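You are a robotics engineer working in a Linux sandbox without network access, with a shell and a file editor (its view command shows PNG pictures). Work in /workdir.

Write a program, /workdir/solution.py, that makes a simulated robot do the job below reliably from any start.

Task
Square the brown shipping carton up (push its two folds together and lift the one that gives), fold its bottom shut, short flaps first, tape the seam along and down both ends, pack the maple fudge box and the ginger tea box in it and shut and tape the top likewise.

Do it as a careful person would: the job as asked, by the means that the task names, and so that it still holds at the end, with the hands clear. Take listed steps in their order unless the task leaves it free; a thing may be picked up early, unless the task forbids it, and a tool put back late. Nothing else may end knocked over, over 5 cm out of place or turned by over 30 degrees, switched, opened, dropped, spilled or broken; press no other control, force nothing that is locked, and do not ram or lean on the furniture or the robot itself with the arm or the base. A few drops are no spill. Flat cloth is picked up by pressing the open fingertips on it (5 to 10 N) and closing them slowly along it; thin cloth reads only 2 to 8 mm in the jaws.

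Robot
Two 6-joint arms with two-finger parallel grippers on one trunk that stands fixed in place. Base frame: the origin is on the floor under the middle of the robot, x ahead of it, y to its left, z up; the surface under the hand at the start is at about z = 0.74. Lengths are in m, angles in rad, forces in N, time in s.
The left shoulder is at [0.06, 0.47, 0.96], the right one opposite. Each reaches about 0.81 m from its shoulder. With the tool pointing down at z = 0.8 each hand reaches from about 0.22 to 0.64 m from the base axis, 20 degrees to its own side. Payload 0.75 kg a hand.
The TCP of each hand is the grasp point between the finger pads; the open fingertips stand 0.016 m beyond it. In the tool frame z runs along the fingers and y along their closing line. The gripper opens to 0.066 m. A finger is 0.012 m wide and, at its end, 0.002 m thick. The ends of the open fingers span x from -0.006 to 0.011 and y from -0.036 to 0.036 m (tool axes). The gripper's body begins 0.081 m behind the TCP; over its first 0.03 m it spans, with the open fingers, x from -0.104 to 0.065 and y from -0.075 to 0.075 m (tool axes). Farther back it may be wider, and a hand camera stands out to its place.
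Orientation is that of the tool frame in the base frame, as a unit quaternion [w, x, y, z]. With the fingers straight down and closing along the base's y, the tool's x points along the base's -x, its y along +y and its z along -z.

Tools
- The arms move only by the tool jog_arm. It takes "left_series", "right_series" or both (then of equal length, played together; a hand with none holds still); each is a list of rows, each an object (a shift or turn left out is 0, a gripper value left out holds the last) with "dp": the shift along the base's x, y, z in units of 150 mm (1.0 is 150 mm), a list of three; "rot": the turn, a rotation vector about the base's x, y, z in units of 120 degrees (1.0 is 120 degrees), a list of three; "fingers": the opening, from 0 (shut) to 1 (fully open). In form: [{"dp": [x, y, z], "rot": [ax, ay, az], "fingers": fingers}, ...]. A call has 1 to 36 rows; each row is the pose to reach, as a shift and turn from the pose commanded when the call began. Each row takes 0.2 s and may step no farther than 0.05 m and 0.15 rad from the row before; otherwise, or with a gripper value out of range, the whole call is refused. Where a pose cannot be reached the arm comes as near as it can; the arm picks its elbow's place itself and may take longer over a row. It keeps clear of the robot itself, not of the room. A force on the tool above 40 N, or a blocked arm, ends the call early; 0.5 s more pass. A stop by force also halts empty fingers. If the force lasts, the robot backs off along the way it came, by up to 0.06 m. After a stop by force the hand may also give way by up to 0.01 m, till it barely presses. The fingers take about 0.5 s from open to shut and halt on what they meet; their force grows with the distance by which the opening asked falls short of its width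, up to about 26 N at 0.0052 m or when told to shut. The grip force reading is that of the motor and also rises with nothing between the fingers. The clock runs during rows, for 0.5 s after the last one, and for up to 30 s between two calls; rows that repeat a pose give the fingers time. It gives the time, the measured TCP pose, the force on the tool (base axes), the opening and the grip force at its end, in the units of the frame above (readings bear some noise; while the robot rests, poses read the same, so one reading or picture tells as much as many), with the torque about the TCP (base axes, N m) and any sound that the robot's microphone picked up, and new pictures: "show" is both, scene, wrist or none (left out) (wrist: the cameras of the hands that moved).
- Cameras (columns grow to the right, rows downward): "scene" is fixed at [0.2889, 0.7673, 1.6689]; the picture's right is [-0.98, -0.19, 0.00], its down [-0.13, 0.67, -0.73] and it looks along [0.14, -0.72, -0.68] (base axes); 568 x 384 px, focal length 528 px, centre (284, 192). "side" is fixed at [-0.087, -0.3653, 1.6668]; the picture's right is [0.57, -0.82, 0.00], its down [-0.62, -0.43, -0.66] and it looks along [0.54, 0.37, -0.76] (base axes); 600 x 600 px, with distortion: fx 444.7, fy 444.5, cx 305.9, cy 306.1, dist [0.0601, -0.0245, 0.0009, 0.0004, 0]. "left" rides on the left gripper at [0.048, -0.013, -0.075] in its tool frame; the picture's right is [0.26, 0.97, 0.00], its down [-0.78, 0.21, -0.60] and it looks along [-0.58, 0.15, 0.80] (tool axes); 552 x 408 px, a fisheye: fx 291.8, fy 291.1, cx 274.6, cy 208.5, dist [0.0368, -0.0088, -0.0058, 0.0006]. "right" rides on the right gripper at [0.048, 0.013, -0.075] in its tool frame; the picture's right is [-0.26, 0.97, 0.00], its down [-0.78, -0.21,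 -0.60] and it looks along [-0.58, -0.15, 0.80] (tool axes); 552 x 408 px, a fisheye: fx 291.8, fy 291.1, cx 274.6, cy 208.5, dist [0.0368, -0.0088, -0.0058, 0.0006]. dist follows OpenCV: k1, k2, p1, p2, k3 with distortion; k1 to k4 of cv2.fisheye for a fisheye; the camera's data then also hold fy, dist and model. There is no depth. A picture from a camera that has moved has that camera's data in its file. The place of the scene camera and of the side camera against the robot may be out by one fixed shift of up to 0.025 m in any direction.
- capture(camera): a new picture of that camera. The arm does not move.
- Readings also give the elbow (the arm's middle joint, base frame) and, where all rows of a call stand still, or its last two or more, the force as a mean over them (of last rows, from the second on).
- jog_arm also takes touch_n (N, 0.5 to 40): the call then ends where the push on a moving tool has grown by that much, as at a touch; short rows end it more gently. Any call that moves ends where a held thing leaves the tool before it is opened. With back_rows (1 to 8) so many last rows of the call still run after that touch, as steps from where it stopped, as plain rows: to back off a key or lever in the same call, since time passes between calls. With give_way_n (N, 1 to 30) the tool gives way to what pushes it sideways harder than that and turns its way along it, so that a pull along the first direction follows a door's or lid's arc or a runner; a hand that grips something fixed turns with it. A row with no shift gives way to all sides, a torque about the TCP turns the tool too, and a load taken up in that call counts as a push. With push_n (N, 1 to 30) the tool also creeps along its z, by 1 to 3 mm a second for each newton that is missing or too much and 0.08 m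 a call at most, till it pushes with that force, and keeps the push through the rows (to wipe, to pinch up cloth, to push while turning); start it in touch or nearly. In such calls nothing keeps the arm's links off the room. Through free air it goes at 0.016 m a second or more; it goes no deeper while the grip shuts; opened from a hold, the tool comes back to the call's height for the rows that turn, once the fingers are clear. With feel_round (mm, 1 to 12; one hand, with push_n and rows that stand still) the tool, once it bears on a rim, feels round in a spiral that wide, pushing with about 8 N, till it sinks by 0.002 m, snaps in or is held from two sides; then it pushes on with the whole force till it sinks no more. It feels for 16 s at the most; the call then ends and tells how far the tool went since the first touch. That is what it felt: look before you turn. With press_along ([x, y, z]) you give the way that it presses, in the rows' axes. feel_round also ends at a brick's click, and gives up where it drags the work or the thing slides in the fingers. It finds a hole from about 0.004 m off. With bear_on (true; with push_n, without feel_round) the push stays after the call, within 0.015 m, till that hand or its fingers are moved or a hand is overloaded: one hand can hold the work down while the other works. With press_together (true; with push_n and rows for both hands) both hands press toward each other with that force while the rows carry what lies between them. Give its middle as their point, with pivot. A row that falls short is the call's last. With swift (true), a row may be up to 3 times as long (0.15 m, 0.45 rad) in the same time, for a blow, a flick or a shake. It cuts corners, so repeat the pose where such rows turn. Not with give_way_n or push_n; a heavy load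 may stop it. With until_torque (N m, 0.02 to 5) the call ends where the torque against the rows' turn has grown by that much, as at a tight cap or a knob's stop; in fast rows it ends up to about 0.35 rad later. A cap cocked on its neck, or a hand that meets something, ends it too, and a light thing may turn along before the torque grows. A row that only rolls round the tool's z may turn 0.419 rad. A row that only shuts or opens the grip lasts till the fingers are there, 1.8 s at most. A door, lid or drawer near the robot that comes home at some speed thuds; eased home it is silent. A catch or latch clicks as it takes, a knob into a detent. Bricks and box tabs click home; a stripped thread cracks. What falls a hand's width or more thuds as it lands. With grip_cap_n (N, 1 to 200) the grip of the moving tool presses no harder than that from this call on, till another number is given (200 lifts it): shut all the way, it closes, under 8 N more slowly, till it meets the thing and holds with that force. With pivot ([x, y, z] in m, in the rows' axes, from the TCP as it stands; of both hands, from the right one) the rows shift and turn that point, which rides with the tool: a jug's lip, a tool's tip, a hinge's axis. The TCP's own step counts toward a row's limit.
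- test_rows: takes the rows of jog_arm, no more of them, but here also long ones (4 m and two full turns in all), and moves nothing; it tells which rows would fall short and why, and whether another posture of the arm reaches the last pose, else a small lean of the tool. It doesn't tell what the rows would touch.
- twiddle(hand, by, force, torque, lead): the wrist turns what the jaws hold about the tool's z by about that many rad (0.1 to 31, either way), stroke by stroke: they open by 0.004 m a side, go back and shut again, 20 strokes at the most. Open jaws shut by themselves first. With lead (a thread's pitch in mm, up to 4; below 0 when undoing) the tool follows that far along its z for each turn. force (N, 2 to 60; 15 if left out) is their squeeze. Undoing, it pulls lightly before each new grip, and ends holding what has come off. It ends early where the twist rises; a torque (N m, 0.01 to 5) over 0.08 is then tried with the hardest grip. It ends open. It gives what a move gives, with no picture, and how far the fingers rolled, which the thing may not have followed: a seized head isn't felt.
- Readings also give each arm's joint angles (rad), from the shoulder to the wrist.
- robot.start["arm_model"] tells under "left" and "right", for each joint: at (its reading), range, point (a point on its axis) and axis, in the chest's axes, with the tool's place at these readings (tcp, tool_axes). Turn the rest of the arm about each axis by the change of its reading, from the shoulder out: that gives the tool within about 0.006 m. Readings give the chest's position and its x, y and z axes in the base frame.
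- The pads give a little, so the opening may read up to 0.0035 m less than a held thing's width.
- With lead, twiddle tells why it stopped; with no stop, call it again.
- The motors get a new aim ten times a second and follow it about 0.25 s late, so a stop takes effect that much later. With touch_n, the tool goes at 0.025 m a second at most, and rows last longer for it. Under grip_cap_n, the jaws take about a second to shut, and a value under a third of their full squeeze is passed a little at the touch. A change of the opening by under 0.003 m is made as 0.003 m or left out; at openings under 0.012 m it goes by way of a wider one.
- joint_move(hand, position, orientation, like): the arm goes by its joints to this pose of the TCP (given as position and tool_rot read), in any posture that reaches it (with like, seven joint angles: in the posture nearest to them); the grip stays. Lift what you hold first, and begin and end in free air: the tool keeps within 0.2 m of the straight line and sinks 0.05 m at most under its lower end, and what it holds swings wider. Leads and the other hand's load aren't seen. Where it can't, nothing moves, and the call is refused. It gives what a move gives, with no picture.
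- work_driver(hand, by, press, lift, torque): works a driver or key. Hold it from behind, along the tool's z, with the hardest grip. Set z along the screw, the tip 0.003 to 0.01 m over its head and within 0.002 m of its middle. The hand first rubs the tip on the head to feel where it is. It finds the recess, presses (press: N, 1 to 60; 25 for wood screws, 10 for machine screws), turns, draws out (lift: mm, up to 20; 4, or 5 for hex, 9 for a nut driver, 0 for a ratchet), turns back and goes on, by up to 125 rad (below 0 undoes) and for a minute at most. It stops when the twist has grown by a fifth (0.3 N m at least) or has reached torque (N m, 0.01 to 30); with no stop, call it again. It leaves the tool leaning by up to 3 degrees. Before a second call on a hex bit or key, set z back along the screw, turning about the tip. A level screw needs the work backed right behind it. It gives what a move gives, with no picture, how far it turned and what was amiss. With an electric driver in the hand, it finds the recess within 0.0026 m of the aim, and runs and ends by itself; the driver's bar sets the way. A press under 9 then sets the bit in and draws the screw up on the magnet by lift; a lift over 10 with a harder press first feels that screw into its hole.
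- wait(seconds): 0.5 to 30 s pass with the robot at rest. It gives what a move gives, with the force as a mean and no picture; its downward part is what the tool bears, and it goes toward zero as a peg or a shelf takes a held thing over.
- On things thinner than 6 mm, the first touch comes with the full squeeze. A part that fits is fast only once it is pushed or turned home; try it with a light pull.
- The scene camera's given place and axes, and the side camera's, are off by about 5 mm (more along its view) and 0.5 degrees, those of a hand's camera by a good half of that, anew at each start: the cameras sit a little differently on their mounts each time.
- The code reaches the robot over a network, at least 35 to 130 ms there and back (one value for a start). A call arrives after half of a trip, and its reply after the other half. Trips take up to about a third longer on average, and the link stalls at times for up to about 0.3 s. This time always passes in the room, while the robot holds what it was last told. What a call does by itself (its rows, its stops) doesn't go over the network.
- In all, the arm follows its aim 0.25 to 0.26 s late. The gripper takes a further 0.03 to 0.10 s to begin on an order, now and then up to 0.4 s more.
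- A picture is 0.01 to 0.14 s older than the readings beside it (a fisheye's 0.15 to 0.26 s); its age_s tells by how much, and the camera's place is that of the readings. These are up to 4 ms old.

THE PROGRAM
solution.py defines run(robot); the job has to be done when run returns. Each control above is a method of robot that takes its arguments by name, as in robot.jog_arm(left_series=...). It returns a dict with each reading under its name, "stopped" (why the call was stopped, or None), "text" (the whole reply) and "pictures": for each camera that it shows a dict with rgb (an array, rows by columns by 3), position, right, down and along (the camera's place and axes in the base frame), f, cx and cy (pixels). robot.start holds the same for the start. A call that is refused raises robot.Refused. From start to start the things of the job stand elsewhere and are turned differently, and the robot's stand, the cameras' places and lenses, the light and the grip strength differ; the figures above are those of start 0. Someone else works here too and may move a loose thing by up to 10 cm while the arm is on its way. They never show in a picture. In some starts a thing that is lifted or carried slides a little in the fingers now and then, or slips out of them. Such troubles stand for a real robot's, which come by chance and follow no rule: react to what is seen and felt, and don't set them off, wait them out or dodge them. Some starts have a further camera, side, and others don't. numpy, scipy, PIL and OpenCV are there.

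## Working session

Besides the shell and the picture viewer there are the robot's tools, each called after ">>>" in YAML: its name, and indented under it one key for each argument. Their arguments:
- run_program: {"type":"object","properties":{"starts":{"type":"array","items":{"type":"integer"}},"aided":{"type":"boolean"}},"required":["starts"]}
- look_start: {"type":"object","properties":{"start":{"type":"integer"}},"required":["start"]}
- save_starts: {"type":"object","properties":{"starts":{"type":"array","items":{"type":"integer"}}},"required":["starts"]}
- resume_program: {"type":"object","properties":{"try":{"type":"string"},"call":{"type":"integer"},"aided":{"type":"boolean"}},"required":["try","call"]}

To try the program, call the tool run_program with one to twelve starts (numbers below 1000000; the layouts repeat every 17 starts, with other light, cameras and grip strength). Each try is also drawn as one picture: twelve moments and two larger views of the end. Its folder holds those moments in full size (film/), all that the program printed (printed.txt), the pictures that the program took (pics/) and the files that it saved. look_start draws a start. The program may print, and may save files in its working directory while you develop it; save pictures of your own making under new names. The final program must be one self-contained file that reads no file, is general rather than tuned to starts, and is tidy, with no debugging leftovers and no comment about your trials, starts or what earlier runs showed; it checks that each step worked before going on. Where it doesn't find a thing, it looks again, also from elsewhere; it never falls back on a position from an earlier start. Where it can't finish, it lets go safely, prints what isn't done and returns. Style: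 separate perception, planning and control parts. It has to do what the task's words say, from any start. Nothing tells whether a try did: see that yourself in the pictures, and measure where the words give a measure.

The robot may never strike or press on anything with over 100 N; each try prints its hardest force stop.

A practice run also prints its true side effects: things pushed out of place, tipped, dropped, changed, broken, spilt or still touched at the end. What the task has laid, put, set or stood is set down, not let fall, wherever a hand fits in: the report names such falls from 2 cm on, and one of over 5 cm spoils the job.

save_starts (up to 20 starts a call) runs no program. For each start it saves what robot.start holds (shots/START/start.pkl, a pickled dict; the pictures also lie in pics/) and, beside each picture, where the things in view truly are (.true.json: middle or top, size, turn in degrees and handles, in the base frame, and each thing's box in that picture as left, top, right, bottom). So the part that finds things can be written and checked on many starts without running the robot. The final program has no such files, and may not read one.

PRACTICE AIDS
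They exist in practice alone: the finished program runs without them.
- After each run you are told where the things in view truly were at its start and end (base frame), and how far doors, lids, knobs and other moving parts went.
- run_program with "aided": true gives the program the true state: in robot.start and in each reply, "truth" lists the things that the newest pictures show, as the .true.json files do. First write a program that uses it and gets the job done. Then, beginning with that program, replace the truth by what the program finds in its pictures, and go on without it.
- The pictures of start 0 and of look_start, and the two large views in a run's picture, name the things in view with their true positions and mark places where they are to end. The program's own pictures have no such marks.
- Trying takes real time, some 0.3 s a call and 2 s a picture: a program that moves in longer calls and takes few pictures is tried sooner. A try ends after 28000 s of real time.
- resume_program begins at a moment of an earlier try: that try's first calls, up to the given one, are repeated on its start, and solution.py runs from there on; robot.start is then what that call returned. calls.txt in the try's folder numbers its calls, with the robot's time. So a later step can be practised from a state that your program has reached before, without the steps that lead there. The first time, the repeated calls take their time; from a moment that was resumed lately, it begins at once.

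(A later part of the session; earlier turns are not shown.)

>>> run_program:
  starts: [67,68,69,70,71,72,73,74,75,76,77,78]

```text
start 67: the program ran to its end; ended at 1083 s after 601 calls; force stops 0; side effects: none; picture: runs/087_start67/film.png
truly, at the start (base frame, m): brown shipping carton middle [0.444, -0.033, 0.742], turned -85.0 degrees; maple fudge box middle [0.521, 0.215, 0.78], turned 174.0 degrees; brown shipping carton inside top [0.399, -0.036, 0.818], turned -85.0 degrees; ginger tea box middle [0.533, 0.332, 0.779], turned 174.0 degrees; brown shipping carton front bottom flap middle [0.355, -0.04, 0.742], turned to 0.0 degrees (shut 90.0, open 0.0); brown shipping carton left bottom flap middle [0.356, -0.005, 0.748], turned to 0.0 degrees (shut 90.0, open 0.0); brown shipping carton back bottom flap middle [0.368, -0.19, 0.751], turned to 0.0 degrees (shut 90.0, open 0.0); brown shipping carton left wall middle [0.441, 0.002, 0.748], turned to 2.0 degrees (shut 90.0, open 0.0); brown shipping carton back wall middle [0.457, -0.182, 0.751], turned to 178.0 degrees (shut 90.0, open 0.0); brown shipping carton left top flap middle [0.525, 0.01, 0.748], turned to 0.0 degrees (shut 90.0, open 0.0); brown shipping carton front top flap middle [0.532, -0.025, 0.742], turned to 0.0 degrees (shut 90.0, open 0.0); brown shipping carton back top flap middle [0.545, -0.174, 0.751], turned to 0.0 degrees (shut 90.0, open 0.0)
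truly, at the end (base frame, m): brown shipping carton middle [0.437, -0.148, 0.792], turned 175.0 degrees; maple fudge box middle [0.44, -0.034, 0.783], turned 177.0 degrees; brown shipping carton inside top [0.443, -0.071, 0.748], turned 175.0 degrees; ginger tea box middle [0.438, -0.098, 0.782], turned 174.0 degrees; red tape gun middle [0.465, -0.445, 0.769], turned -2.0 degrees; treat tray middle [0.528, 0.285, 0.745], turned 176.0 degrees; brown shipping carton back wall middle [0.444, 0.006, 0.792], turned to 92.2 degrees (shut 90.0, open 0.0); brown shipping carton back top flap middle [0.441, -0.032, 0.843], turned to 90.3 degrees (shut 90.0, open 0.0); brown shipping carton front top flap middle [0.44, -0.109, 0.843], turned to 90.2 degrees (shut 90.0, open 0.0); brown shipping carton right top flap middle [0.367, -0.063, 0.839], turned to 90.0 degrees (shut 90.0, open 0.0); brown shipping carton left top flap middle [0.514, -0.078, 0.839], turned to 90.0 degrees (shut 90.0, open 0.0)
truly, parts that move: brown shipping carton front bottom flap turns from 90 (shut) to 0 (open) degrees: 0 at the start, 0 to 90.3 on the way, 90 at the end; brown shipping carton left bottom flap turns from 90 (shut) to 0 (open) degrees: 0 at the start, 0 to 100.2 on the way, 89.7 at the end; brown shipping carton back bottom flap turns from 90 (shut) to 0 (open) degrees: 0 at the start, -6 to 90.3 on the way, 90 at the end; brown shipping carton left wall turns from 90 (shut) to 0 (open) degrees: 2 at the start, 2 to 135 on the way, 87.8 at the end; brown shipping carton back wall turns from 90 (shut) to 0 (open) degrees: 178 at the start, 45 to 178 on the way, 92.2 at the end; brown shipping carton left top flap turns from 90 (shut) to 0 (open) degrees: 0 at the start, 0 to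 94.3 on the way, 90 at the end; brown shipping carton front top flap turns from 90 (shut) to 0 (open) degrees: 0 at the start, -1.5 to 90.3 on the way, 90.2 at the end; brown shipping carton back top flap turns from 90 (shut) to 0 (open) degrees: 0 at the start, -1 to 90.3 on the way, 90.3 at the end
The carton is packed and taped.

start 68: the program ran to its end; ended at 1118 s after 613 calls; force stops 0; side effects: none; picture: runs/087_start68/film.png
truly, at the start (base frame, m): maple fudge box middle [0.574, 0.092, 0.78], turned -149.0 degrees; brown shipping carton inside top [0.459, -0.235, 0.818], turned -74.0 degrees; ginger tea box middle [0.514, 0.192, 0.779], turned -149.0 degrees; brown shipping carton left bottom flap middle [0.41, -0.212, 0.748], turned to 0.0 degrees (shut 90.0, open 0.0); brown shipping carton front bottom flap middle [0.416, -0.247, 0.742], turned to 0.0 degrees (shut 90.0, open 0.0); brown shipping carton left wall middle [0.492, -0.189, 0.748], turned to 2.0 degrees (shut 90.0, open 0.0); brown shipping carton back bottom flap middle [0.457, -0.391, 0.751], turned to 0.0 degrees (shut 90.0, open 0.0); brown shipping carton left top flap middle [0.574, -0.166, 0.748], turned to 0.0 degrees (shut 90.0, open 0.0); brown shipping carton back wall middle [0.542, -0.367, 0.751], turned to 178.0 degrees (shut 90.0, open 0.0); brown shipping carton right bottom flap middle [0.47, -0.424, 0.744], turned to -0.0 degrees (shut 90.0, open 0.0); brown shipping carton front top flap middle [0.587, -0.198, 0.742], turned to 0.0 degrees (shut 90.0, open 0.0); brown shipping carton back top flap middle [0.628, -0.343, 0.751], turned to 0.0 degrees (shut 90.0, open 0.0)
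truly, at the end (base frame, m): brown shipping carton middle [0.428, -0.221, 0.792], turned 175.0 degrees; maple fudge box middle [0.431, -0.105, 0.783], turned 176.0 degrees; brown shipping carton inside top [0.435, -0.144, 0.748], turned 175.0 degrees; ginger tea box middle [0.433, -0.172, 0.782], turned 174.0 degrees; red tape gun middle [0.486, -0.56, 0.769], turned -3.0 degrees; treat tray middle [0.547, 0.157, 0.745], turned -149.0 degrees; brown shipping carton back top flap middle [0.433, -0.105, 0.843], turned to 90.3 degrees (shut 90.0, open 0.0); brown shipping carton back wall middle [0.437, -0.067, 0.792], turned to 92.2 degrees (shut 90.0, open 0.0); brown shipping carton right top flap middle [0.359, -0.136, 0.839], turned to 90.0 degrees (shut 90.0, open 0.0); brown shipping carton left top flap middle [0.506, -0.152, 0.839], turned to 90.0 degrees (shut 90.0, open 0.0); brown shipping carton front top flap middle [0.432, -0.182, 0.843], turned to 90.2 degrees (shut 90.0, open 0.0); brown shipping carton back bottom flap middle [0.433, -0.105, 0.742], turned to 90.0 degrees (shut 90.0, open 0.0); brown shipping carton right wall middle [0.321, -0.134, 0.792], turned to 87.8 degrees (shut 90.0, open 0.0); brown shipping carton left wall middle [0.544, -0.154, 0.792], turned to 87.8 degrees (shut 90.0, open 0.0)
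truly, parts that move: brown shipping carton left bottom flap turns from 90 (shut) to 0 (open) degrees: 0 at the start, 0 to 101.8 on the way, 89.7 at the end; brown shipping carton front bottom flap turns from 90 (shut) to 0 (open) degrees: 0 at the start, 0 to 90.3 on the way, 90 at the end; brown shipping carton left wall turns from 90 (shut) to 0 (open) degrees: 2 at the start, 2 to 135 on the way, 87.8 at the end; brown shipping carton back bottom flap turns from 90 (shut) to 0 (open) degrees: 0 at the start, -4.9 to 90.3 on the way, 90 at the end; brown shipping carton left top flap turns from 90 (shut) to 0 (open) degrees: 0 at the start, 0 to 92.8 on the way, 90 at the end; brown shipping carton back wall turns from 90 (shut) to 0 (open) degrees: 178 at the start, 45 to 178 on the way, 92.2 at the end; brown shipping carton right bottom flap turns from 90 (shut) to 0 (open) degrees: -0 at the start, -0 to 104.6 on the way, 89.7 at the end; brown shipping carton front top flap turns from 90 (shut) to 0 (open) degrees: 0 at the start, -0.8 to 90.3 on the way, 90.2 at the end
The carton is packed and taped.

start 69: the program ran to its end; ended at 1113 s after 613 calls; force stops 0; side effects: none; picture: runs/087_start69/film.png
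truly, at the start (base frame, m): maple fudge box middle [0.469, 0.084, 0.78], turned 132.0 degrees; brown shipping carton inside top [0.467, -0.206, 0.818], turned -94.0 degrees; ginger tea box middle [0.556, 0.162, 0.779], turned 132.0 degrees; brown shipping carton back bottom flap middle [0.411, -0.352, 0.751], turned to 0.0 degrees (shut 90.0, open 0.0); brown shipping carton right bottom flap middle [0.412, -0.387, 0.744], turned to -0.0 degrees (shut 90.0, open 0.0); brown shipping carton back wall middle [0.499, -0.359, 0.751], turned to 178.0 degrees (shut 90.0, open 0.0); brown shipping carton front bottom flap middle [0.422, -0.203, 0.742], turned to 0.0 degrees (shut 90.0, open 0.0); brown shipping carton left bottom flap middle [0.429, -0.168, 0.748], turned to 0.0 degrees (shut 90.0, open 0.0); brown shipping carton right wall middle [0.497, -0.394, 0.744], turned to 2.0 degrees (shut 90.0, open 0.0); treat tray middle [0.515, 0.125, 0.745], turned 132.0 degrees; brown shipping carton left wall middle [0.514, -0.175, 0.748], turned to 2.0 degrees (shut 90.0, open 0.0); brown shipping carton back top flap middle [0.588, -0.366, 0.751], turned to 0.0 degrees (shut 90.0, open 0.0); brown shipping carton right top flap middle [0.581, -0.401, 0.744], turned to -0.0 degrees (shut 90.0, open 0.0); brown shipping carton front top flap middle [0.6, -0.217, 0.742], turned to 0.0 degrees (shut 90.0, open 0.0); brown shipping carton left top flap middle [0.598, -0.181, 0.748], turned to 0.0 degrees (shut 90.0, open 0.0); red tape gun middle [0.483, -0.62, 0.769], turned 0.0 degrees
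truly, at the end (base frame, m): brown shipping carton middle [0.422, -0.239, 0.792], turned 175.0 degrees; maple fudge box middle [0.427, -0.124, 0.783], turned 178.0 degrees; brown shipping carton inside top [0.43, -0.162, 0.748], turned 175.0 degrees; red tape gun middle [0.471, -0.615, 0.769], turned 1.0 degrees; treat tray middle [0.519, 0.14, 0.745], turned 132.0 degrees; brown shipping carton back top flap middle [0.427, -0.123, 0.843], turned to 90.3 degrees (shut 90.0, open 0.0); brown shipping carton back wall middle [0.431, -0.085, 0.792], turned to 92.5 degrees (shut 90.0, open 0.0); brown shipping carton right top flap middle [0.353, -0.153, 0.839], turned to 90.0 degrees (shut 90.0, open 0.0); brown shipping carton left top flap middle [0.5, -0.171, 0.839], turned to 90.0 degrees (shut 90.0, open 0.0); brown shipping carton back bottom flap middle [0.427, -0.123, 0.742], turned to 90.0 degrees (shut 90.0, open 0.0); brown shipping carton front top flap middle [0.426, -0.201, 0.843], turned to 90.2 degrees (shut 90.0, open 0.0); brown shipping carton right wall middle [0.315, -0.151, 0.792], turned to 87.5 degrees (shut 90.0, open 0.0)
truly, parts that move: brown shipping carton back bottom flap turns from 90 (shut) to 0 (open) degrees: 0 at the start, -5.2 to 90.3 on the way, 90 at the end; brown shipping carton right bottom flap turns from 90 (shut) to 0 (open) degrees: -0 at the start, -0 to 103.5 on the way, 89.7 at the end; brown shipping carton back wall turns from 90 (shut) to 0 (open) degrees: 178 at the start, 45 to 178 on the way, 92.5 at the end; brown shipping carton front bottom flap turns from 90 (shut) to 0 (open) degrees: 0 at the start, 0 to 90.3 on the way, 90 at the end; brown shipping carton left bottom flap turns from 90 (shut) to 0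 (open) degrees: 0 at the start, 0 to 101 on the way, 89.7 at the end; brown shipping carton right wall turns from 90 (shut) to 0 (open) degrees: 2 at the start, 2 to 135 on the way, 87.5 at the end; brown shipping carton left wall turns from 90 (shut) to 0 (open) degrees: 2 at the start, 2 to 135 on the way, 87.5 at the end; brown shipping carton back top flap turns from 90 (shut) to 0 (open) degrees: 0 at the start, -1.8 to 90.3 on the way, 90.3 at the end
The carton is packed and taped.

start 70: the program ran to its end; ended at 1121 s after 589 calls; force stops 0; side effects: none; picture: runs/087_start70/film.png
truly, at the start (base frame, m): brown shipping carton middle [0.528, -0.19, 0.742], turned -91.0 degrees; maple fudge box middle [0.453, 0.144, 0.78], turned 0.0 degrees; brown shipping carton inside top [0.484, -0.19, 0.818], turned -91.0 degrees; ginger tea box middle [0.453, 0.027, 0.779], turned 0.0 degrees; treat tray middle [0.453, 0.082, 0.745], turned 0.0 degrees; brown shipping carton back bottom flap middle [0.437, -0.339, 0.751], turned to 0.0 degrees (shut 90.0, open 0.0); brown shipping carton front bottom flap middle [0.439, -0.189, 0.742], turned to 0.0 degrees (shut 90.0, open 0.0); brown shipping carton left bottom flap middle [0.444, -0.154, 0.748], turned to 0.0 degrees (shut 90.0, open 0.0); brown shipping carton right bottom flap middle [0.44, -0.374, 0.744], turned to -0.0 degrees (shut 90.0, open 0.0); brown shipping carton back wall middle [0.526, -0.34, 0.751], turned to 178.0 degrees (shut 90.0, open 0.0); brown shipping carton left wall middle [0.529, -0.155, 0.748], turned to 2.0 degrees (shut 90.0, open 0.0); brown shipping carton right wall middle [0.525, -0.375, 0.744], turned to 2.0 degrees (shut 90.0, open 0.0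); brown shipping carton back top flap middle [0.615, -0.342, 0.751], turned to 0.0 degrees (shut 90.0, open 0.0); brown shipping carton front top flap middle [0.617, -0.192, 0.742], turned to 0.0 degrees (shut 90.0, open 0.0); brown shipping carton left top flap middle [0.614, -0.156, 0.748], turned to 0.0 degrees (shut 90.0, open 0.0); brown shipping carton right top flap middle [0.61, -0.377, 0.744], turned to -0.0 degrees (shut 90.0, open 0.0)
truly, at the end (base frame, m): brown shipping carton middle [0.424, -0.249, 0.792], turned 175.0 degrees; maple fudge box middle [0.423, -0.137, 0.783], turned -4.0 degrees; brown shipping carton inside top [0.43, -0.173, 0.748], turned 175.0 degrees; ginger tea box middle [0.425, -0.205, 0.782], turned -3.0 degrees; red tape gun middle [0.467, -0.539, 0.769], turned -5.0 degrees; treat tray middle [0.456, 0.089, 0.745], turned 1.0 degrees; brown shipping carton back top flap middle [0.428, -0.134, 0.843], turned to 90.3 degrees (shut 90.0, open 0.0); brown shipping carton back wall middle [0.431, -0.096, 0.792], turned to 92.3 degrees (shut 90.0, open 0.0); brown shipping carton right top flap middle [0.354, -0.165, 0.839], turned to 90.0 degrees (shut 90.0, open 0.0); brown shipping carton front top flap middle [0.427, -0.211, 0.843], turned to 90.2 degrees (shut 90.0, open 0.0); brown shipping carton left top flap middle [0.501, -0.18, 0.839], turned to 90.0 degrees (shut 90.0, open 0.0); brown shipping carton right wall middle [0.316, -0.163, 0.792], turned to 87.7 degrees (shut 90.0, open 0.0); brown shipping carton back bottom flap middle [0.428, -0.134, 0.742], turned to 90.0 degrees (shut 90.0, open 0.0); brown shipping carton left wall middle [0.539, -0.182, 0.792], turned to 87.7 degrees (shut 90.0, open 0.0)
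truly, parts that move: brown shipping carton back bottom flap turns from 90 (shut) to 0 (open) degrees: 0 at the start, -4.7 to 90.3 on the way, 90 at the end; brown shipping carton front bottom flap turns from 90 (shut) to 0 (open) degrees: 0 at the start, 0 to 90.3 on the way, 90 at the end; brown shipping carton left bottom flap turns from 90 (shut) to 0 (open) degrees: 0 at the start, 0 to 99.5 on the way, 89.7 at the end; brown shipping carton right bottom flap turns from 90 (shut) to 0 (open) degrees: -0 at the start, -0 to 105.4 on the way, 89.7 at the end; brown shipping carton back wall turns from 90 (shut) to 0 (open) degrees: 178 at the start, 45 to 178 on the way, 92.3 at the end; brown shipping carton left wall turns from 90 (shut) to 0 (open) degrees: 2 at the start, 2 to 135 on the way, 87.7 at the end; brown shipping carton right wall turns from 90 (shut) to 0 (open) degrees: 2 at the start, 2 to 135 on the way, 87.7 at the end; brown shipping carton back top flap turns from 90 (shut) to 0 (open) degrees: 0 at the start, -2.8 to 90.3 on the way, 90.3 at the end
The carton is packed and taped.

start 71: the program ran to its end; ended at 1136 s after 599 calls; force stops 0; side effects: none; picture: runs/087_start71/film.png
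truly, at the start (base frame, m): brown shipping carton middle [0.32, -0.175, 0.742], turned -90.0 degrees; maple fudge box middle [0.318, 0.099, 0.78], turned 122.0 degrees; brown shipping carton inside top [0.275, -0.175, 0.818], turned -90.0 degrees; ginger tea box middle [0.418, 0.161, 0.779], turned 122.0 degrees; treat tray middle [0.371, 0.132, 0.745], turned 122.0 degrees; brown shipping carton back top flap middle [0.409, -0.325, 0.751], turned to 0.0 degrees (shut 90.0, open 0.0); brown shipping carton back wall middle [0.32, -0.325, 0.751], turned to 178.0 degrees (shut 90.0, open 0.0); brown shipping carton right top flap middle [0.405, -0.36, 0.744], turned to -0.0 degrees (shut 90.0, open 0.0); brown shipping carton right wall middle [0.32, -0.36, 0.744], turned to 2.0 degrees (shut 90.0, open 0.0); brown shipping carton left wall middle [0.32, -0.14, 0.748], turned to 2.0 degrees (shut 90.0, open 0.0); brown shipping carton left top flap middle [0.405, -0.14, 0.748], turned to 0.0 degrees (shut 90.0, open 0.0); brown shipping carton front top flap middle [0.409, -0.175, 0.742], turned to 0.0 degrees (shut 90.0, open 0.0); brown shipping carton back bottom flap middle [0.231, -0.325, 0.751], turned to 0.0 degrees (shut 90.0, open 0.0); brown shipping carton left bottom flap middle [0.235, -0.14, 0.748], turned to 0.0 degrees (shut 90.0, open 0.0); brown shipping carton right bottom flap middle [0.235, -0.36, 0.744], turned to -0.0 degrees (shut 90.0, open 0.0); brown shipping carton front bottom flap middle [0.231, -0.175, 0.742], turned to 0.0 degrees (shut 90.0, open 0.0)
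truly, at the end (base frame, m): brown shipping carton middle [0.415, -0.222, 0.792], turned 175.0 degrees; maple fudge box middle [0.424, -0.115, 0.783], turned 177.0 degrees; brown shipping carton inside top [0.422, -0.145, 0.748], turned 175.0 degrees; ginger tea box middle [0.417, -0.176, 0.782], turned 177.0 degrees; red tape gun middle [0.361, -0.568, 0.769], turned 1.0 degrees; treat tray middle [0.375, 0.149, 0.745], turned 123.0 degrees; brown shipping carton back top flap middle [0.424, -0.106, 0.843], turned to 90.3 degrees (shut 90.0, open 0.0); brown shipping carton back wall middle [0.427, -0.068, 0.792], turned to 90.3 degrees (shut 90.0, open 0.0); brown shipping carton right top flap middle [0.348, -0.139, 0.839], turned to 90.0 degrees (shut 90.0, open 0.0); brown shipping carton right wall middle [0.31, -0.136, 0.792], turned to 89.7 degrees (shut 90.0, open 0.0); brown shipping carton left top flap middle [0.495, -0.151, 0.839], turned to 90.0 degrees (shut 90.0, open 0.0); brown shipping carton front top flap middle [0.418, -0.184, 0.843], turned to 90.2 degrees (shut 90.0, open 0.0); brown shipping carton back bottom flap middle [0.424, -0.106, 0.742], turned to 90.0 degrees (shut 90.0, open 0.0)
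truly, parts that move: brown shipping carton back top flap turns from 90 (shut) to 0 (open) degrees: 0 at the start, -6.3 to 90.3 on the way, 90.3 at the end; brown shipping carton back wall turns from 90 (shut) to 0 (open) degrees: 178 at the start, 45 to 178 on the way, 90.3 at the end; brown shipping carton right top flap turns from 90 (shut) to 0 (open) degrees: -0 at the start, -0 to 100.3 on the way, 90 at the end; brown shipping carton right wall turns from 90 (shut) to 0 (open) degrees: 2 at the start, 2 to 135 on the way, 89.7 at the end; brown shipping carton left wall turns from 90 (shut) to 0 (open) degrees: 2 at the start, 2 to 135 on the way, 89.7 at the end; brown shipping carton left top flap turns from 90 (shut) to 0 (open) degrees: 0 at the start, 0 to 92.3 on the way, 90 at the end; brown shipping carton front top flap turns from 90 (shut) to 0 (open) degrees: 0 at the start, -0.1 to 90.3 on the way, 90.2 at the end; brown shipping carton back bottom flap turns from 90 (shut) to 0 (open) degrees: 0 at the start, -4.7 to 90.3 on the way, 90 at the end
The carton is packed and taped.

start 72: the program ran to its end; ended at 1055 s after 579 calls; force stops 0; side effects: none; picture: runs/087_start72/film.png
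truly, at the start (base frame, m): maple fudge box middle [0.536, 0.16, 0.78], turned -136.0 degrees; brown shipping carton inside top [0.403, -0.124, 0.818], turned -91.0 degrees; ginger tea box middle [0.454, 0.244, 0.779], turned -136.0 degrees; brown shipping carton left bottom flap middle [0.363, -0.088, 0.748], turned to 0.0 degrees (shut 90.0, open 0.0); brown shipping carton front bottom flap middle [0.359, -0.123, 0.742], turned to 0.0 degrees (shut 90.0, open 0.0); brown shipping carton left wall middle [0.448, -0.09, 0.748], turned to 2.0 degrees (shut 90.0, open 0.0); brown shipping carton back bottom flap middle [0.355, -0.273, 0.751], turned to 0.0 degrees (shut 90.0, open 0.0); brown shipping carton right bottom flap middle [0.358, -0.308, 0.744], turned to -0.0 degrees (shut 90.0, open 0.0); brown shipping carton back wall middle [0.444, -0.275, 0.751], turned to 178.0 degrees (shut 90.0, open 0.0); brown shipping carton left top flap middle [0.533, -0.093, 0.748], turned to 0.0 degrees (shut 90.0, open 0.0); brown shipping carton right wall middle [0.443, -0.311, 0.744], turned to 2.0 degrees (shut 90.0, open 0.0); brown shipping carton front top flap middle [0.536, -0.128, 0.742], turned to 0.0 degrees (shut 90.0, open 0.0); brown shipping carton back top flap middle [0.532, -0.278, 0.751], turned to 0.0 degrees (shut 90.0, open 0.0)
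truly, at the end (base frame, m): brown shipping carton middle [0.434, -0.152, 0.792], turned 175.0 degrees; maple fudge box middle [0.44, -0.042, 0.783], turned 175.0 degrees; brown shipping carton inside top [0.441, -0.076, 0.748], turned 175.0 degrees; ginger tea box middle [0.435, -0.108, 0.782], turned 174.0 degrees; red tape gun middle [0.45, -0.546, 0.769], turned -10.0 degrees; treat tray middle [0.497, 0.216, 0.745], turned -136.0 degrees; brown shipping carton back top flap middle [0.44, -0.037, 0.843], turned to 90.3 degrees (shut 90.0, open 0.0); brown shipping carton back wall middle [0.443, 0.001, 0.792], turned to 92.0 degrees (shut 90.0, open 0.0); brown shipping carton right top flap middle [0.365, -0.068, 0.839], turned to 90.0 degrees (shut 90.0, open 0.0); brown shipping carton left top flap middle [0.512, -0.083, 0.839], turned to 90.0 degrees (shut 90.0, open 0.0); brown shipping carton front top flap middle [0.438, -0.114, 0.843], turned to 90.2 degrees (shut 90.0, open 0.0); brown shipping carton right wall middle [0.327, -0.065, 0.792], turned to 88.0 degrees (shut 90.0, open 0.0); brown shipping carton back bottom flap middle [0.44, -0.037, 0.742], turned to 90.0 degrees (shut 90.0, open 0.0); brown shipping carton left wall middle [0.55, -0.085, 0.792], turned to 88.0 degrees (shut 90.0, open 0.0)
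truly, parts that move: brown shipping carton left bottom flap turns from 90 (shut) to 0 (open) degrees: 0 at the start, 0 to 101.9 on the way, 89.7 at the end; brown shipping carton front bottom flap turns from 90 (shut) to 0 (open) degrees: 0 at the start, 0 to 90.3 on the way, 90 at the end; brown shipping carton left wall turns from 90 (shut) to 0 (open) degrees: 2 at the start, 2 to 135 on the way, 88 at the end; brown shipping carton back bottom flap turns from 90 (shut) to 0 (open) degrees: 0 at the start, -4.5 to 90.3 on the way, 90 at the end; brown shipping carton right bottom flap turns from 90 (shut) to 0 (open) degrees: -0 at the start, -0 to 102.1 on the way, 89.7 at the end; brown shipping carton back wall turns from 90 (shut) to 0 (open) degrees: 178 at the start, 45 to 178 on the way, 92 at the end; brown shipping carton left top flap turns from 90 (shut) to 0 (open) degrees: 0 at the start, 0 to 92.7 on the way, 90 at the end; brown shipping carton right wall turns from 90 (shut) to 0 (open) degrees: 2 at the start, 2 to 135 on the way, 88 at the end
The carton is packed and taped.

start 73: the program ran to its end; ended at 1139 s after 617 calls; force stops 0; side effects: none; picture: runs/087_start73/film.png
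truly, at the start (base frame, m): maple fudge box middle [0.526, 0.177, 0.78], turned 64.0 degrees; brown shipping carton inside top [0.431, -0.164, 0.818], turned -69.0 degrees; ginger tea box middle [0.631, 0.126, 0.779], turned 64.0 degrees; brown shipping carton left bottom flap middle [0.38, -0.145, 0.748], turned to 0.0 degrees (shut 90.0, open 0.0); brown shipping carton front bottom flap middle [0.39, -0.18, 0.742], turned to 0.0 degrees (shut 90.0, open 0.0); brown shipping carton left wall middle [0.46, -0.115, 0.748], turned to 2.0 degrees (shut 90.0, open 0.0); brown shipping carton back bottom flap middle [0.444, -0.319, 0.751], turned to 0.0 degrees (shut 90.0, open 0.0); brown shipping carton back wall middle [0.527, -0.287, 0.751], turned to 178.0 degrees (shut 90.0, open 0.0); brown shipping carton left top flap middle [0.539, -0.084, 0.748], turned to 0.0 degrees (shut 90.0, open 0.0); brown shipping carton front top flap middle [0.555, -0.115, 0.742], turned to 0.0 degrees (shut 90.0, open 0.0)
truly, at the end (base frame, m): brown shipping carton middle [0.425, -0.2, 0.792], turned 174.0 degrees; maple fudge box middle [0.431, -0.09, 0.783], turned 177.0 degrees; brown shipping carton inside top [0.433, -0.123, 0.748], turned 174.0 degrees; ginger tea box middle [0.426, -0.156, 0.782], turned 176.0 degrees; red tape gun middle [0.501, -0.541, 0.769], turned -23.0 degrees; treat tray middle [0.59, 0.167, 0.745], turned 66.0 degrees; brown shipping carton back top flap middle [0.431, -0.084, 0.843], turned to 90.3 degrees (shut 90.0, open 0.0); brown shipping carton back wall middle [0.435, -0.046, 0.792], turned to 92.3 degrees (shut 90.0, open 0.0); brown shipping carton left top flap middle [0.503, -0.132, 0.839], turned to 90.0 degrees (shut 90.0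, open 0.0); brown shipping carton right top flap middle [0.357, -0.114, 0.839], turned to 90.0 degrees (shut 90.0, open 0.0); brown shipping carton back bottom flap middle [0.431, -0.084, 0.742], turned to 90.0 degrees (shut 90.0, open 0.0); brown shipping carton front top flap middle [0.429, -0.162, 0.843], turned to 90.2 degrees (shut 90.0, open 0.0); brown shipping carton left wall middle [0.541, -0.134, 0.792], turned to 87.7 degrees (shut 90.0, open 0.0); brown shipping carton right wall middle [0.319, -0.112, 0.792], turned to 87.7 degrees (shut 90.0, open 0.0)
truly, parts that move: brown shipping carton left bottom flap turns from 90 (shut) to 0 (open) degrees: 0 at the start, 0 to 103.5 on the way, 89.7 at the end; brown shipping carton front bottom flap turns from 90 (shut) to 0 (open) degrees: 0 at the start, 0 to 90.3 on the way, 90 at the end; brown shipping carton left wall turns from 90 (shut) to 0 (open) degrees: 2 at the start, 2 to 135 on the way, 87.7 at the end; brown shipping carton back bottom flap turns from 90 (shut) to 0 (open) degrees: 0 at the start, -5.3 to 90.3 on the way, 90 at the end; brown shipping carton back wall turns from 90 (shut) to 0 (open) degrees: 178 at the start, 45 to 178 on the way, 92.3 at the end; brown shipping carton left top flap turns from 90 (shut) to 0 (open) degrees: 0 at the start, 0 to 90.8 on the way, 90 at the end; brown shipping carton front top flap turns from 90 (shut) to 0 (open) degrees: 0 at the start, -1.4 to 90.3 on the way, 90.2 at the end; brown shipping carton back top flap turns from 90 (shut) to 0 (open) degrees: 0 at the start, -7 to 90.3 on the way, 90.3 at the end
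The carton is packed and taped.

start 74: the program ran to its end; ended at 1062 s after 586 calls; force stops 0; side effects: none; picture: runs/087_start74/film.png
truly, at the start (base frame, m): brown shipping carton middle [0.309, -0.077, 0.742], turned -67.0 degrees; maple fudge box middle [0.327, 0.27, 0.78], turned 8.0 degrees; brown shipping carton inside top [0.268, -0.094, 0.818], turned -67.0 degrees; ginger tea box middle [0.343, 0.154, 0.779], turned 8.0 degrees; brown shipping carton left wall middle [0.295, -0.045, 0.748], turned to 2.0 degrees (shut 90.0, open 0.0); brown shipping carton back wall middle [0.367, -0.215, 0.751], turned to 178.0 degrees (shut 90.0, open 0.0); brown shipping carton left top flap middle [0.373, -0.011, 0.748], turned to 0.0 degrees (shut 90.0, open 0.0); brown shipping carton front top flap middle [0.39, -0.042, 0.742], turned to 0.0 degrees (shut 90.0, open 0.0); brown shipping carton left bottom flap middle [0.217, -0.078, 0.748], turned to 0.0 degrees (shut 90.0, open 0.0); brown shipping carton front bottom flap middle [0.227, -0.112, 0.742], turned to 0.0 degrees (shut 90.0, open 0.0); brown shipping carton back top flap middle [0.449, -0.18, 0.751], turned to 0.0 degrees (shut 90.0, open 0.0); brown shipping carton back bottom flap middle [0.286, -0.25, 0.751], turned to 0.0 degrees (shut 90.0, open 0.0); brown shipping carton right wall middle [0.381, -0.247, 0.744], turned to 2.0 degrees (shut 90.0, open 0.0); brown shipping carton right top flap middle [0.459, -0.214, 0.744], turned to -0.0 degrees (shut 90.0, open 0.0); brown shipping carton right bottom flap middle [0.303, -0.281, 0.744], turned to -0.0 degrees (shut 90.0, open 0.0); treat tray middle [0.336, 0.208, 0.745], turned 8.0 degrees
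truly, at the end (base frame, m): brown shipping carton middle [0.415, -0.153, 0.792], turned 174.0 degrees; maple fudge box middle [0.422, -0.044, 0.783], turned -4.0 degrees; brown shipping carton inside top [0.423, -0.077, 0.748], turned 174.0 degrees; ginger tea box middle [0.415, -0.11, 0.782], turned -7.0 degrees; red tape gun middle [0.328, -0.447, 0.769], turned -1.0 degrees; treat tray middle [0.347, 0.211, 0.745], turned 10.0 degrees; brown shipping carton back top flap middle [0.421, -0.038, 0.843], turned to 90.3 degrees (shut 90.0, open 0.0); brown shipping carton back wall middle [0.424, 0.0, 0.792], turned to 92.4 degrees (shut 90.0, open 0.0); brown shipping carton right top flap middle [0.347, -0.068, 0.839], turned to 90.0 degrees (shut 90.0, open 0.0); brown shipping carton right wall middle [0.309, -0.065, 0.792], turned to 87.6 degrees (shut 90.0, open 0.0); brown shipping carton front top flap middle [0.419, -0.115, 0.843], turned to 90.2 degrees (shut 90.0, open 0.0); brown shipping carton back bottom flap middle [0.421, -0.038, 0.742], turned to 90.0 degrees (shut 90.0, open 0.0); brown shipping carton left top flap middle [0.493, -0.085, 0.839], turned to 90.0 degrees (shut 90.0, open 0.0); brown shipping carton right bottom flap middle [0.347, -0.068, 0.745], turned to 89.7 degrees (shut 90.0, open 0.0)
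truly, parts that move: brown shipping carton left wall turns from 90 (shut) to 0 (open) degrees: 2 at the start, 2 to 135 on the way, 87.6 at the end; brown shipping carton back wall turns from 90 (shut) to 0 (open) degrees: 178 at the start, 45 to 178 on the way, 92.4 at the end; brown shipping carton left top flap turns from 90 (shut) to 0 (open) degrees: 0 at the start, 0 to 92.2 on the way, 90 at the end; brown shipping carton front top flap turns from 90 (shut) to 0 (open) degrees: 0 at the start, -1 to 90.3 on the way, 90.2 at the end; brown shipping carton left bottom flap turns from 90 (shut) to 0 (open) degrees: 0 at the start, 0 to 98.6 on the way, 89.7 at the end; brown shipping carton front bottom flap turns from 90 (shut) to 0 (open) degrees: 0 at the start, -0.3 to 90.3 on the way, 90 at the end; brown shipping carton back top flap turns from 90 (shut) to 0 (open) degrees: 0 at the start, -5.3 to 90.3 on the way, 90.3 at the end; brown shipping carton back bottom flap turns from 90 (shut) to 0 (open) degrees: 0 at the start, -2.8 to 90.3 on the way, 90 at the end
The carton is packed and taped.

start 75: the program ran to its end; ended at 1107 s after 614 calls; force stops 0; side effects: none; picture: runs/087_start75/film.png
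truly, at the start (base frame, m): brown shipping carton middle [0.427, -0.189, 0.742], turned -78.0 degrees; maple fudge box middle [0.53, 0.206, 0.78], turned -15.0 degrees; brown shipping carton inside top [0.383, -0.198, 0.818], turned -78.0 degrees; ginger tea box middle [0.5, 0.092, 0.779], turned -15.0 degrees; brown shipping carton back bottom flap middle [0.37, -0.353, 0.751], turned to 0.0 degrees (shut 90.0, open 0.0); brown shipping carton back wall middle [0.457, -0.335, 0.751], turned to 178.0 degrees (shut 90.0, open 0.0); brown shipping carton front bottom flap middle [0.34, -0.207, 0.742], turned to 0.0 degrees (shut 90.0, open 0.0); brown shipping carton left bottom flap middle [0.336, -0.171, 0.748], turned to 0.0 degrees (shut 90.0, open 0.0); brown shipping carton left wall middle [0.42, -0.154, 0.748], turned to 2.0 degrees (shut 90.0, open 0.0); brown shipping carton back top flap middle [0.544, -0.317, 0.751], turned to 0.0 degrees (shut 90.0, open 0.0); brown shipping carton front top flap middle [0.514, -0.171, 0.742], turned to 0.0 degrees (shut 90.0, open 0.0); brown shipping carton left top flap middle [0.503, -0.137, 0.748], turned to 0.0 degrees (shut 90.0, open 0.0)
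truly, at the end (base frame, m): brown shipping carton middle [0.423, -0.208, 0.792], turned 175.0 degrees; maple fudge box middle [0.429, -0.091, 0.783], turned -4.0 degrees; brown shipping carton inside top [0.43, -0.132, 0.748], turned 175.0 degrees; ginger tea box middle [0.423, -0.155, 0.782], turned -7.0 degrees; red tape gun middle [0.472, -0.601, 0.769], turned -5.0 degrees; treat tray middle [0.516, 0.156, 0.745], turned -14.0 degrees; brown shipping carton back top flap middle [0.427, -0.093, 0.843], turned to 90.3 degrees (shut 90.0, open 0.0); brown shipping carton back wall middle [0.431, -0.055, 0.792], turned to 92.4 degrees (shut 90.0, open 0.0); brown shipping carton right top flap middle [0.354, -0.123, 0.839], turned to 90.0 degrees (shut 90.0, open 0.0); brown shipping carton left top flap middle [0.5, -0.139, 0.839], turned to 90.0 degrees (shut 90.0, open 0.0); brown shipping carton front top flap middle [0.426, -0.17, 0.843], turned to 90.2 degrees (shut 90.0, open 0.0); brown shipping carton back bottom flap middle [0.427, -0.093, 0.742], turned to 90.0 degrees (shut 90.0, open 0.0); brown shipping carton right wall middle [0.315, -0.121, 0.792], turned to 87.6 degrees (shut 90.0, open 0.0); brown shipping carton left wall middle [0.538, -0.141, 0.792], turned to 87.6 degrees (shut 90.0, open 0.0)
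truly, parts that move: brown shipping carton back bottom flap turns from 90 (shut) to 0 (open) degrees: 0 at the start, -5.6 to 90.3 on the way, 90 at the end; brown shipping carton back wall turns from 90 (shut) to 0 (open) degrees: 178 at the start, 45 to 178 on the way, 92.4 at the end; brown shipping carton front bottom flap turns from 90 (shut) to 0 (open) degrees: 0 at the start, 0 to 90.3 on the way, 90 at the end; brown shipping carton left bottom flap turns from 90 (shut) to 0 (open) degrees: 0 at the start, 0 to 102.6 on the way, 89.7 at the end; brown shipping carton left wall turns from 90 (shut) to 0 (open) degrees: 2 at the start, 2 to 135 on the way, 87.6 at the end; brown shipping carton back top flap turns from 90 (shut) to 0 (open) degrees: 0 at the start, -6.6 to 90.3 on the way, 90.3 at the end; brown shipping carton front top flap turns from 90 (shut) to 0 (open) degrees: 0 at the start, -0.2 to 90.3 on the way, 90.2 at the end; brown shipping carton left top flap turns from 90 (shut) to 0 (open) degrees: 0 at the start, 0 to 93.1 on the way, 90 at the end
The carton is packed and taped.

start 76: the program ran to its end; ended at 1065 s after 578 calls; force stops 0; side effects: none; picture: runs/087_start76/film.png
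truly, at the start (base frame, m): brown shipping carton middle [0.409, -0.134, 0.742], turned -66.0 degrees; maple fudge box middle [0.636, 0.154, 0.78], turned -109.0 degrees; brown shipping carton inside top [0.369, -0.153, 0.818], turned -66.0 degrees; ginger tea box middle [0.525, 0.192, 0.779], turned -109.0 degrees; brown shipping carton left bottom flap middle [0.317, -0.137, 0.748], turned to 0.0 degrees (shut 90.0, open 0.0); brown shipping carton front bottom flap middle [0.328, -0.171, 0.742], turned to 0.0 degrees (shut 90.0, open 0.0); brown shipping carton left wall middle [0.395, -0.102, 0.748], turned to 2.0 degrees (shut 90.0, open 0.0); brown shipping carton back bottom flap middle [0.391, -0.307, 0.751], turned to 0.0 degrees (shut 90.0, open 0.0); brown shipping carton back wall middle [0.471, -0.27, 0.751], turned to 178.0 degrees (shut 90.0, open 0.0); brown shipping carton left top flap middle [0.472, -0.067, 0.748], turned to 0.0 degrees (shut 90.0, open 0.0); brown shipping carton front top flap middle [0.49, -0.097, 0.742], turned to 0.0 degrees (shut 90.0, open 0.0); brown shipping carton back top flap middle [0.552, -0.234, 0.751], turned to 0.0 degrees (shut 90.0, open 0.0)
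truly, at the end (base frame, m): brown shipping carton middle [0.43, -0.156, 0.792], turned 175.0 degrees; maple fudge box middle [0.435, -0.041, 0.783], turned -4.0 degrees; brown shipping carton inside top [0.436, -0.079, 0.748], turned 175.0 degrees; ginger tea box middle [0.432, -0.105, 0.782], turned -8.0 degrees; red tape gun middle [0.422, -0.525, 0.769], turned -1.0 degrees; treat tray middle [0.575, 0.188, 0.745], turned -108.0 degrees; brown shipping carton back top flap middle [0.434, -0.04, 0.843], turned to 90.3 degrees (shut 90.0, open 0.0); brown shipping carton back wall middle [0.438, -0.002, 0.792], turned to 92.2 degrees (shut 90.0, open 0.0); brown shipping carton left top flap middle [0.507, -0.087, 0.839], turned to 90.0 degrees (shut 90.0, open 0.0); brown shipping carton right top flap middle [0.36, -0.071, 0.839], turned to 90.0 degrees (shut 90.0, open 0.0); brown shipping carton front top flap middle [0.433, -0.118, 0.843], turned to 90.2 degrees (shut 90.0, open 0.0); brown shipping carton back bottom flap middle [0.434, -0.04, 0.742], turned to 90.0 degrees (shut 90.0, open 0.0); brown shipping carton left wall middle [0.545, -0.089, 0.792], turned to 87.8 degrees (shut 90.0, open 0.0); brown shipping carton right wall middle [0.322, -0.069, 0.792], turned to 87.8 degrees (shut 90.0, open 0.0); brown shipping carton left bottom flap middle [0.507, -0.087, 0.745], turned to 89.7 degrees (shut 90.0, open 0.0)
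truly, parts that move: brown shipping carton left bottom flap turns from 90 (shut) to 0 (open) degrees: 0 at the start, 0 to 104.2 on the way, 89.7 at the end; brown shipping carton front bottom flap turns from 90 (shut) to 0 (open) degrees: 0 at the start, 0 to 90.3 on the way, 90 at the end; brown shipping carton left wall turns from 90 (shut) to 0 (open) degrees: 2 at the start, 2 to 135 on the way, 87.8 at the end; brown shipping carton back bottom flap turns from 90 (shut) to 0 (open) degrees: 0 at the start, -5.4 to 90.3 on the way, 90 at the end; brown shipping carton back wall turns from 90 (shut) to 0 (open) degrees: 178 at the start, 45 to 178 on the way, 92.2 at the end; brown shipping carton left top flap turns from 90 (shut) to 0 (open) degrees: 0 at the start, 0 to 92.7 on the way, 90 at the end; brown shipping carton front top flap turns from 90 (shut) to 0 (open) degrees: 0 at the start, -0.5 to 90.3 on the way, 90.2 at the end; brown shipping carton back top flap turns from 90 (shut) to 0 (open) degrees: 0 at the start, -2.1 to 90.3 on the way, 90.3 at the end
The carton is packed and taped.

start 77: the program ran to its end; ended at 1200 s after 663 calls; force stops 0; side effects: none; picture: runs/087_start77/film.png
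truly, at the start (base frame, m): brown shipping carton middle [0.344, -0.11, 0.742], turned -79.0 degrees; maple fudge box middle [0.436, 0.23, 0.78], turned -80.0 degrees; brown shipping carton inside top [0.301, -0.119, 0.818], turned -79.0 degrees; ginger tea box middle [0.32, 0.21, 0.779], turned -80.0 degrees; brown shipping carton back wall middle [0.374, -0.257, 0.751], turned to 178.0 degrees (shut 90.0, open 0.0); brown shipping carton back top flap middle [0.461, -0.24, 0.751], turned to 0.0 degrees (shut 90.0, open 0.0); brown shipping carton left wall middle [0.337, -0.076, 0.748], turned to 2.0 degrees (shut 90.0, open 0.0); brown shipping carton front top flap middle [0.431, -0.093, 0.742], turned to 0.0 degrees (shut 90.0, open 0.0); brown shipping carton left top flap middle [0.421, -0.059, 0.748], turned to 0.0 degrees (shut 90.0, open 0.0); brown shipping carton right wall middle [0.381, -0.292, 0.744], turned to 2.0 degrees (shut 90.0, open 0.0); brown shipping carton back bottom flap middle [0.287, -0.275, 0.751], turned to 0.0 degrees (shut 90.0, open 0.0); brown shipping carton right top flap middle [0.464, -0.275, 0.744], turned to -0.0 degrees (shut 90.0, open 0.0); brown shipping carton front bottom flap middle [0.257, -0.128, 0.742], turned to 0.0 degrees (shut 90.0, open 0.0); brown shipping carton left bottom flap middle [0.254, -0.092, 0.748], turned to 0.0 degrees (shut 90.0, open 0.0); brown shipping carton right bottom flap middle [0.297, -0.308, 0.744], turned to -0.0 degrees (shut 90.0, open 0.0); red tape gun middle [0.409, -0.439, 0.769], turned -7.0 degrees
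truly, at the end (base frame, m): brown shipping carton middle [0.431, -0.152, 0.792], turned 174.0 degrees; maple fudge box middle [0.438, -0.044, 0.783], turned -4.0 degrees; brown shipping carton inside top [0.439, -0.076, 0.748], turned 174.0 degrees; ginger tea box middle [0.432, -0.107, 0.782], turned -7.0 degrees; red tape gun middle [0.397, -0.438, 0.769], turned -7.0 degrees; treat tray middle [0.381, 0.222, 0.745], turned -79.0 degrees; brown shipping carton back top flap middle [0.439, -0.037, 0.843], turned to 90.3 degrees (shut 90.0, open 0.0); brown shipping carton back wall middle [0.443, 0.001, 0.792], turned to 91.7 degrees (shut 90.0, open 0.0); brown shipping carton right top flap middle [0.364, -0.067, 0.839], turned to 90.0 degrees (shut 90.0, open 0.0); brown shipping carton front top flap middle [0.435, -0.114, 0.843], turned to 90.2 degrees (shut 90.0, open 0.0); brown shipping carton right wall middle [0.326, -0.063, 0.792], turned to 88.3 degrees (shut 90.0, open 0.0); brown shipping carton left top flap middle [0.51, -0.084, 0.839], turned to 90.0 degrees (shut 90.0, open 0.0); brown shipping carton back bottom flap middle [0.439, -0.037, 0.742], turned to 90.0 degrees (shut 90.0, open 0.0); brown shipping carton right bottom flap middle [0.364, -0.067, 0.745], turned to 89.7 degrees (shut 90.0, open 0.0)
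truly, parts that move: brown shipping carton back wall turns from 90 (shut) to 0 (open) degrees: 178 at the start, 45 to 178 on the way, 91.7 at the end; brown shipping carton back top flap turns from 90 (shut) to 0 (open) degrees: 0 at the start, -7.8 to 90.3 on the way, 90.3 at the end; brown shipping carton left wall turns from 90 (shut) to 0 (open) degrees: 2 at the start, 2 to 135 on the way, 88.3 at the end; brown shipping carton front top flap turns from 90 (shut) to 0 (open) degrees: 0 at the start, -1.5 to 90.3 on the way, 90.2 at the end; brown shipping carton left top flap turns from 90 (shut) to 0 (open) degrees: 0 at the start, 0 to 91.5 on the way, 90 at the end; brown shipping carton right wall turns from 90 (shut) to 0 (open) degrees: 2 at the start, 2 to 135 on the way, 88.3 at the end; brown shipping carton back bottom flap turns from 90 (shut) to 0 (open) degrees: 0 at the start, -6.5 to 90.3 on the way, 90 at the end; brown shipping carton right top flap turns from 90 (shut) to 0 (open) degrees: -0 at the start, -0 to 99.6 on the way, 90 at the end
Setback while trying to tape the bottom: the long flaps spring back too far
Setback while trying to tape the bottom: the long flaps spring back too far
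Setback while trying to tape the bottom: the long flaps spring back too far
The carton is packed and taped.

start 78: the program ran to its end; ended at 1128 s after 605 calls; force stops 0; side effects: none; picture: runs/087_start78/film.png
truly, at the start (base frame, m): brown shipping carton middle [0.43, -0.226, 0.742], turned -114.0 degrees; maple fudge box middle [0.549, 0.086, 0.78], turned -76.0 degrees; brown shipping carton inside top [0.389, -0.209, 0.818], turned -114.0 degrees; ginger tea box middle [0.435, 0.058, 0.779], turned -76.0 degrees; brown shipping carton back wall middle [0.37, -0.364, 0.751], turned to 178.0 degrees (shut 90.0, open 0.0); brown shipping carton back top flap middle [0.452, -0.399, 0.751], turned to 0.0 degrees (shut 90.0, open 0.0); brown shipping carton back bottom flap middle [0.289, -0.328, 0.751], turned to 0.0 degrees (shut 90.0, open 0.0); brown shipping carton left wall middle [0.444, -0.194, 0.748], turned to 2.0 degrees (shut 90.0, open 0.0); brown shipping carton front top flap middle [0.511, -0.262, 0.742], turned to 0.0 degrees (shut 90.0, open 0.0); brown shipping carton left top flap middle [0.522, -0.228, 0.748], turned to 0.0 degrees (shut 90.0, open 0.0); brown shipping carton front bottom flap middle [0.349, -0.191, 0.742], turned to 0.0 degrees (shut 90.0, open 0.0); brown shipping carton left bottom flap middle [0.366, -0.16, 0.748], turned to 0.0 degrees (shut 90.0, open 0.0); red tape gun middle [0.434, -0.577, 0.769], turned 4.0 degrees; carton leaflet middle [0.744, -0.366, 0.873], turned -92.0 degrees
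truly, at the end (base frame, m): brown shipping carton middle [0.421, -0.26, 0.792], turned 173.0 degrees; maple fudge box middle [0.431, -0.146, 0.783], turned -3.0 degrees; brown shipping carton inside top [0.43, -0.183, 0.748], turned 173.0 degrees; ginger tea box middle [0.422, -0.216, 0.782], turned -9.0 degrees; red tape gun middle [0.423, -0.574, 0.769], turned 6.0 degrees; treat tray middle [0.501, 0.086, 0.745], turned -75.0 degrees; brown shipping carton back top flap middle [0.428, -0.144, 0.843], turned to 90.3 degrees (shut 90.0, open 0.0); brown shipping carton back wall middle [0.433, -0.106, 0.792], turned to 92.5 degrees (shut 90.0, open 0.0); brown shipping carton right top flap middle [0.354, -0.173, 0.839], turned to 90.0 degrees (shut 90.0, open 0.0); brown shipping carton left top flap middle [0.5, -0.193, 0.839], turned to 90.0 degrees (shut 90.0, open 0.0); brown shipping carton front top flap middle [0.425, -0.222, 0.843], turned to 90.2 degrees (shut 90.0, open 0.0); brown shipping carton right wall middle [0.316, -0.17, 0.792], turned to 87.5 degrees (shut 90.0, open 0.0); brown shipping carton back bottom flap middle [0.428, -0.144, 0.742], turned to 90.0 degrees (shut 90.0, open 0.0); brown shipping carton left wall middle [0.538, -0.196, 0.792], turned to 87.5 degrees (shut 90.0, open 0.0)
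truly, parts that move: brown shipping carton back wall turns from 90 (shut) to 0 (open) degrees: 178 at the start, 45 to 178 on the way, 92.5 at the end; brown shipping carton back top flap turns from 90 (shut) to 0 (open) degrees: 0 at the start, -1.4 to 90.3 on the way, 90.3 at the end; brown shipping carton back bottom flap turns from 90 (shut) to 0 (open) degrees: 0 at the start, -5.6 to 90.3 on the way, 90 at the end; brown shipping carton left wall turns from 90 (shut) to 0 (open) degrees: 2 at the start, 2 to 135 on the way, 87.5 at the end; brown shipping carton front top flap turns from 90 (shut) to 0 (open) degrees: 0 at the start, -3.5 to 90.3 on the way, 90.2 at the end; brown shipping carton left top flap turns from 90 (shut) to 0 (open) degrees: 0 at the start, 0 to 91.1 on the way, 90 at the end; brown shipping carton front bottom flap turns from 90 (shut) to 0 (open) degrees: 0 at the start, 0 to 90.3 on the way, 90 at the end; brown shipping carton left bottom flap turns from 90 (shut) to 0 (open) degrees: 0 at the start, 0 to 101.9 on the way, 89.7 at the end
The carton is packed and taped.
```

```bash
cd /workdir; ls; ls runs | tail -20; cmp solution.py src_087/solution_087.txt && echo same; wc -l solution.py; ls runs/087_start77 runs/087_start69
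```

```text
__pycache__
dev
pics
runs
shots
solution.py
src
src_061
src_063
src_065
src_067
src_070
src_072
src_075
src_076
src_079
src_081
src_087
start0
sumtruth.py
v
083_start66
084_start57
085_start57
085_start60
086_start57
086_start59
086_start60
086_start65
087_start67
087_start68
087_start69
087_start70
087_start71
087_start72
087_start73
087_start74
087_start75
087_start76
087_start77
087_start78
same
2212 solution.py
runs/087_start69:
calls.txt
film
film.png
pics
printed.txt
solution.py

runs/087_start77:
calls.txt
film
film.png
pics
printed.txt
solution.py
```

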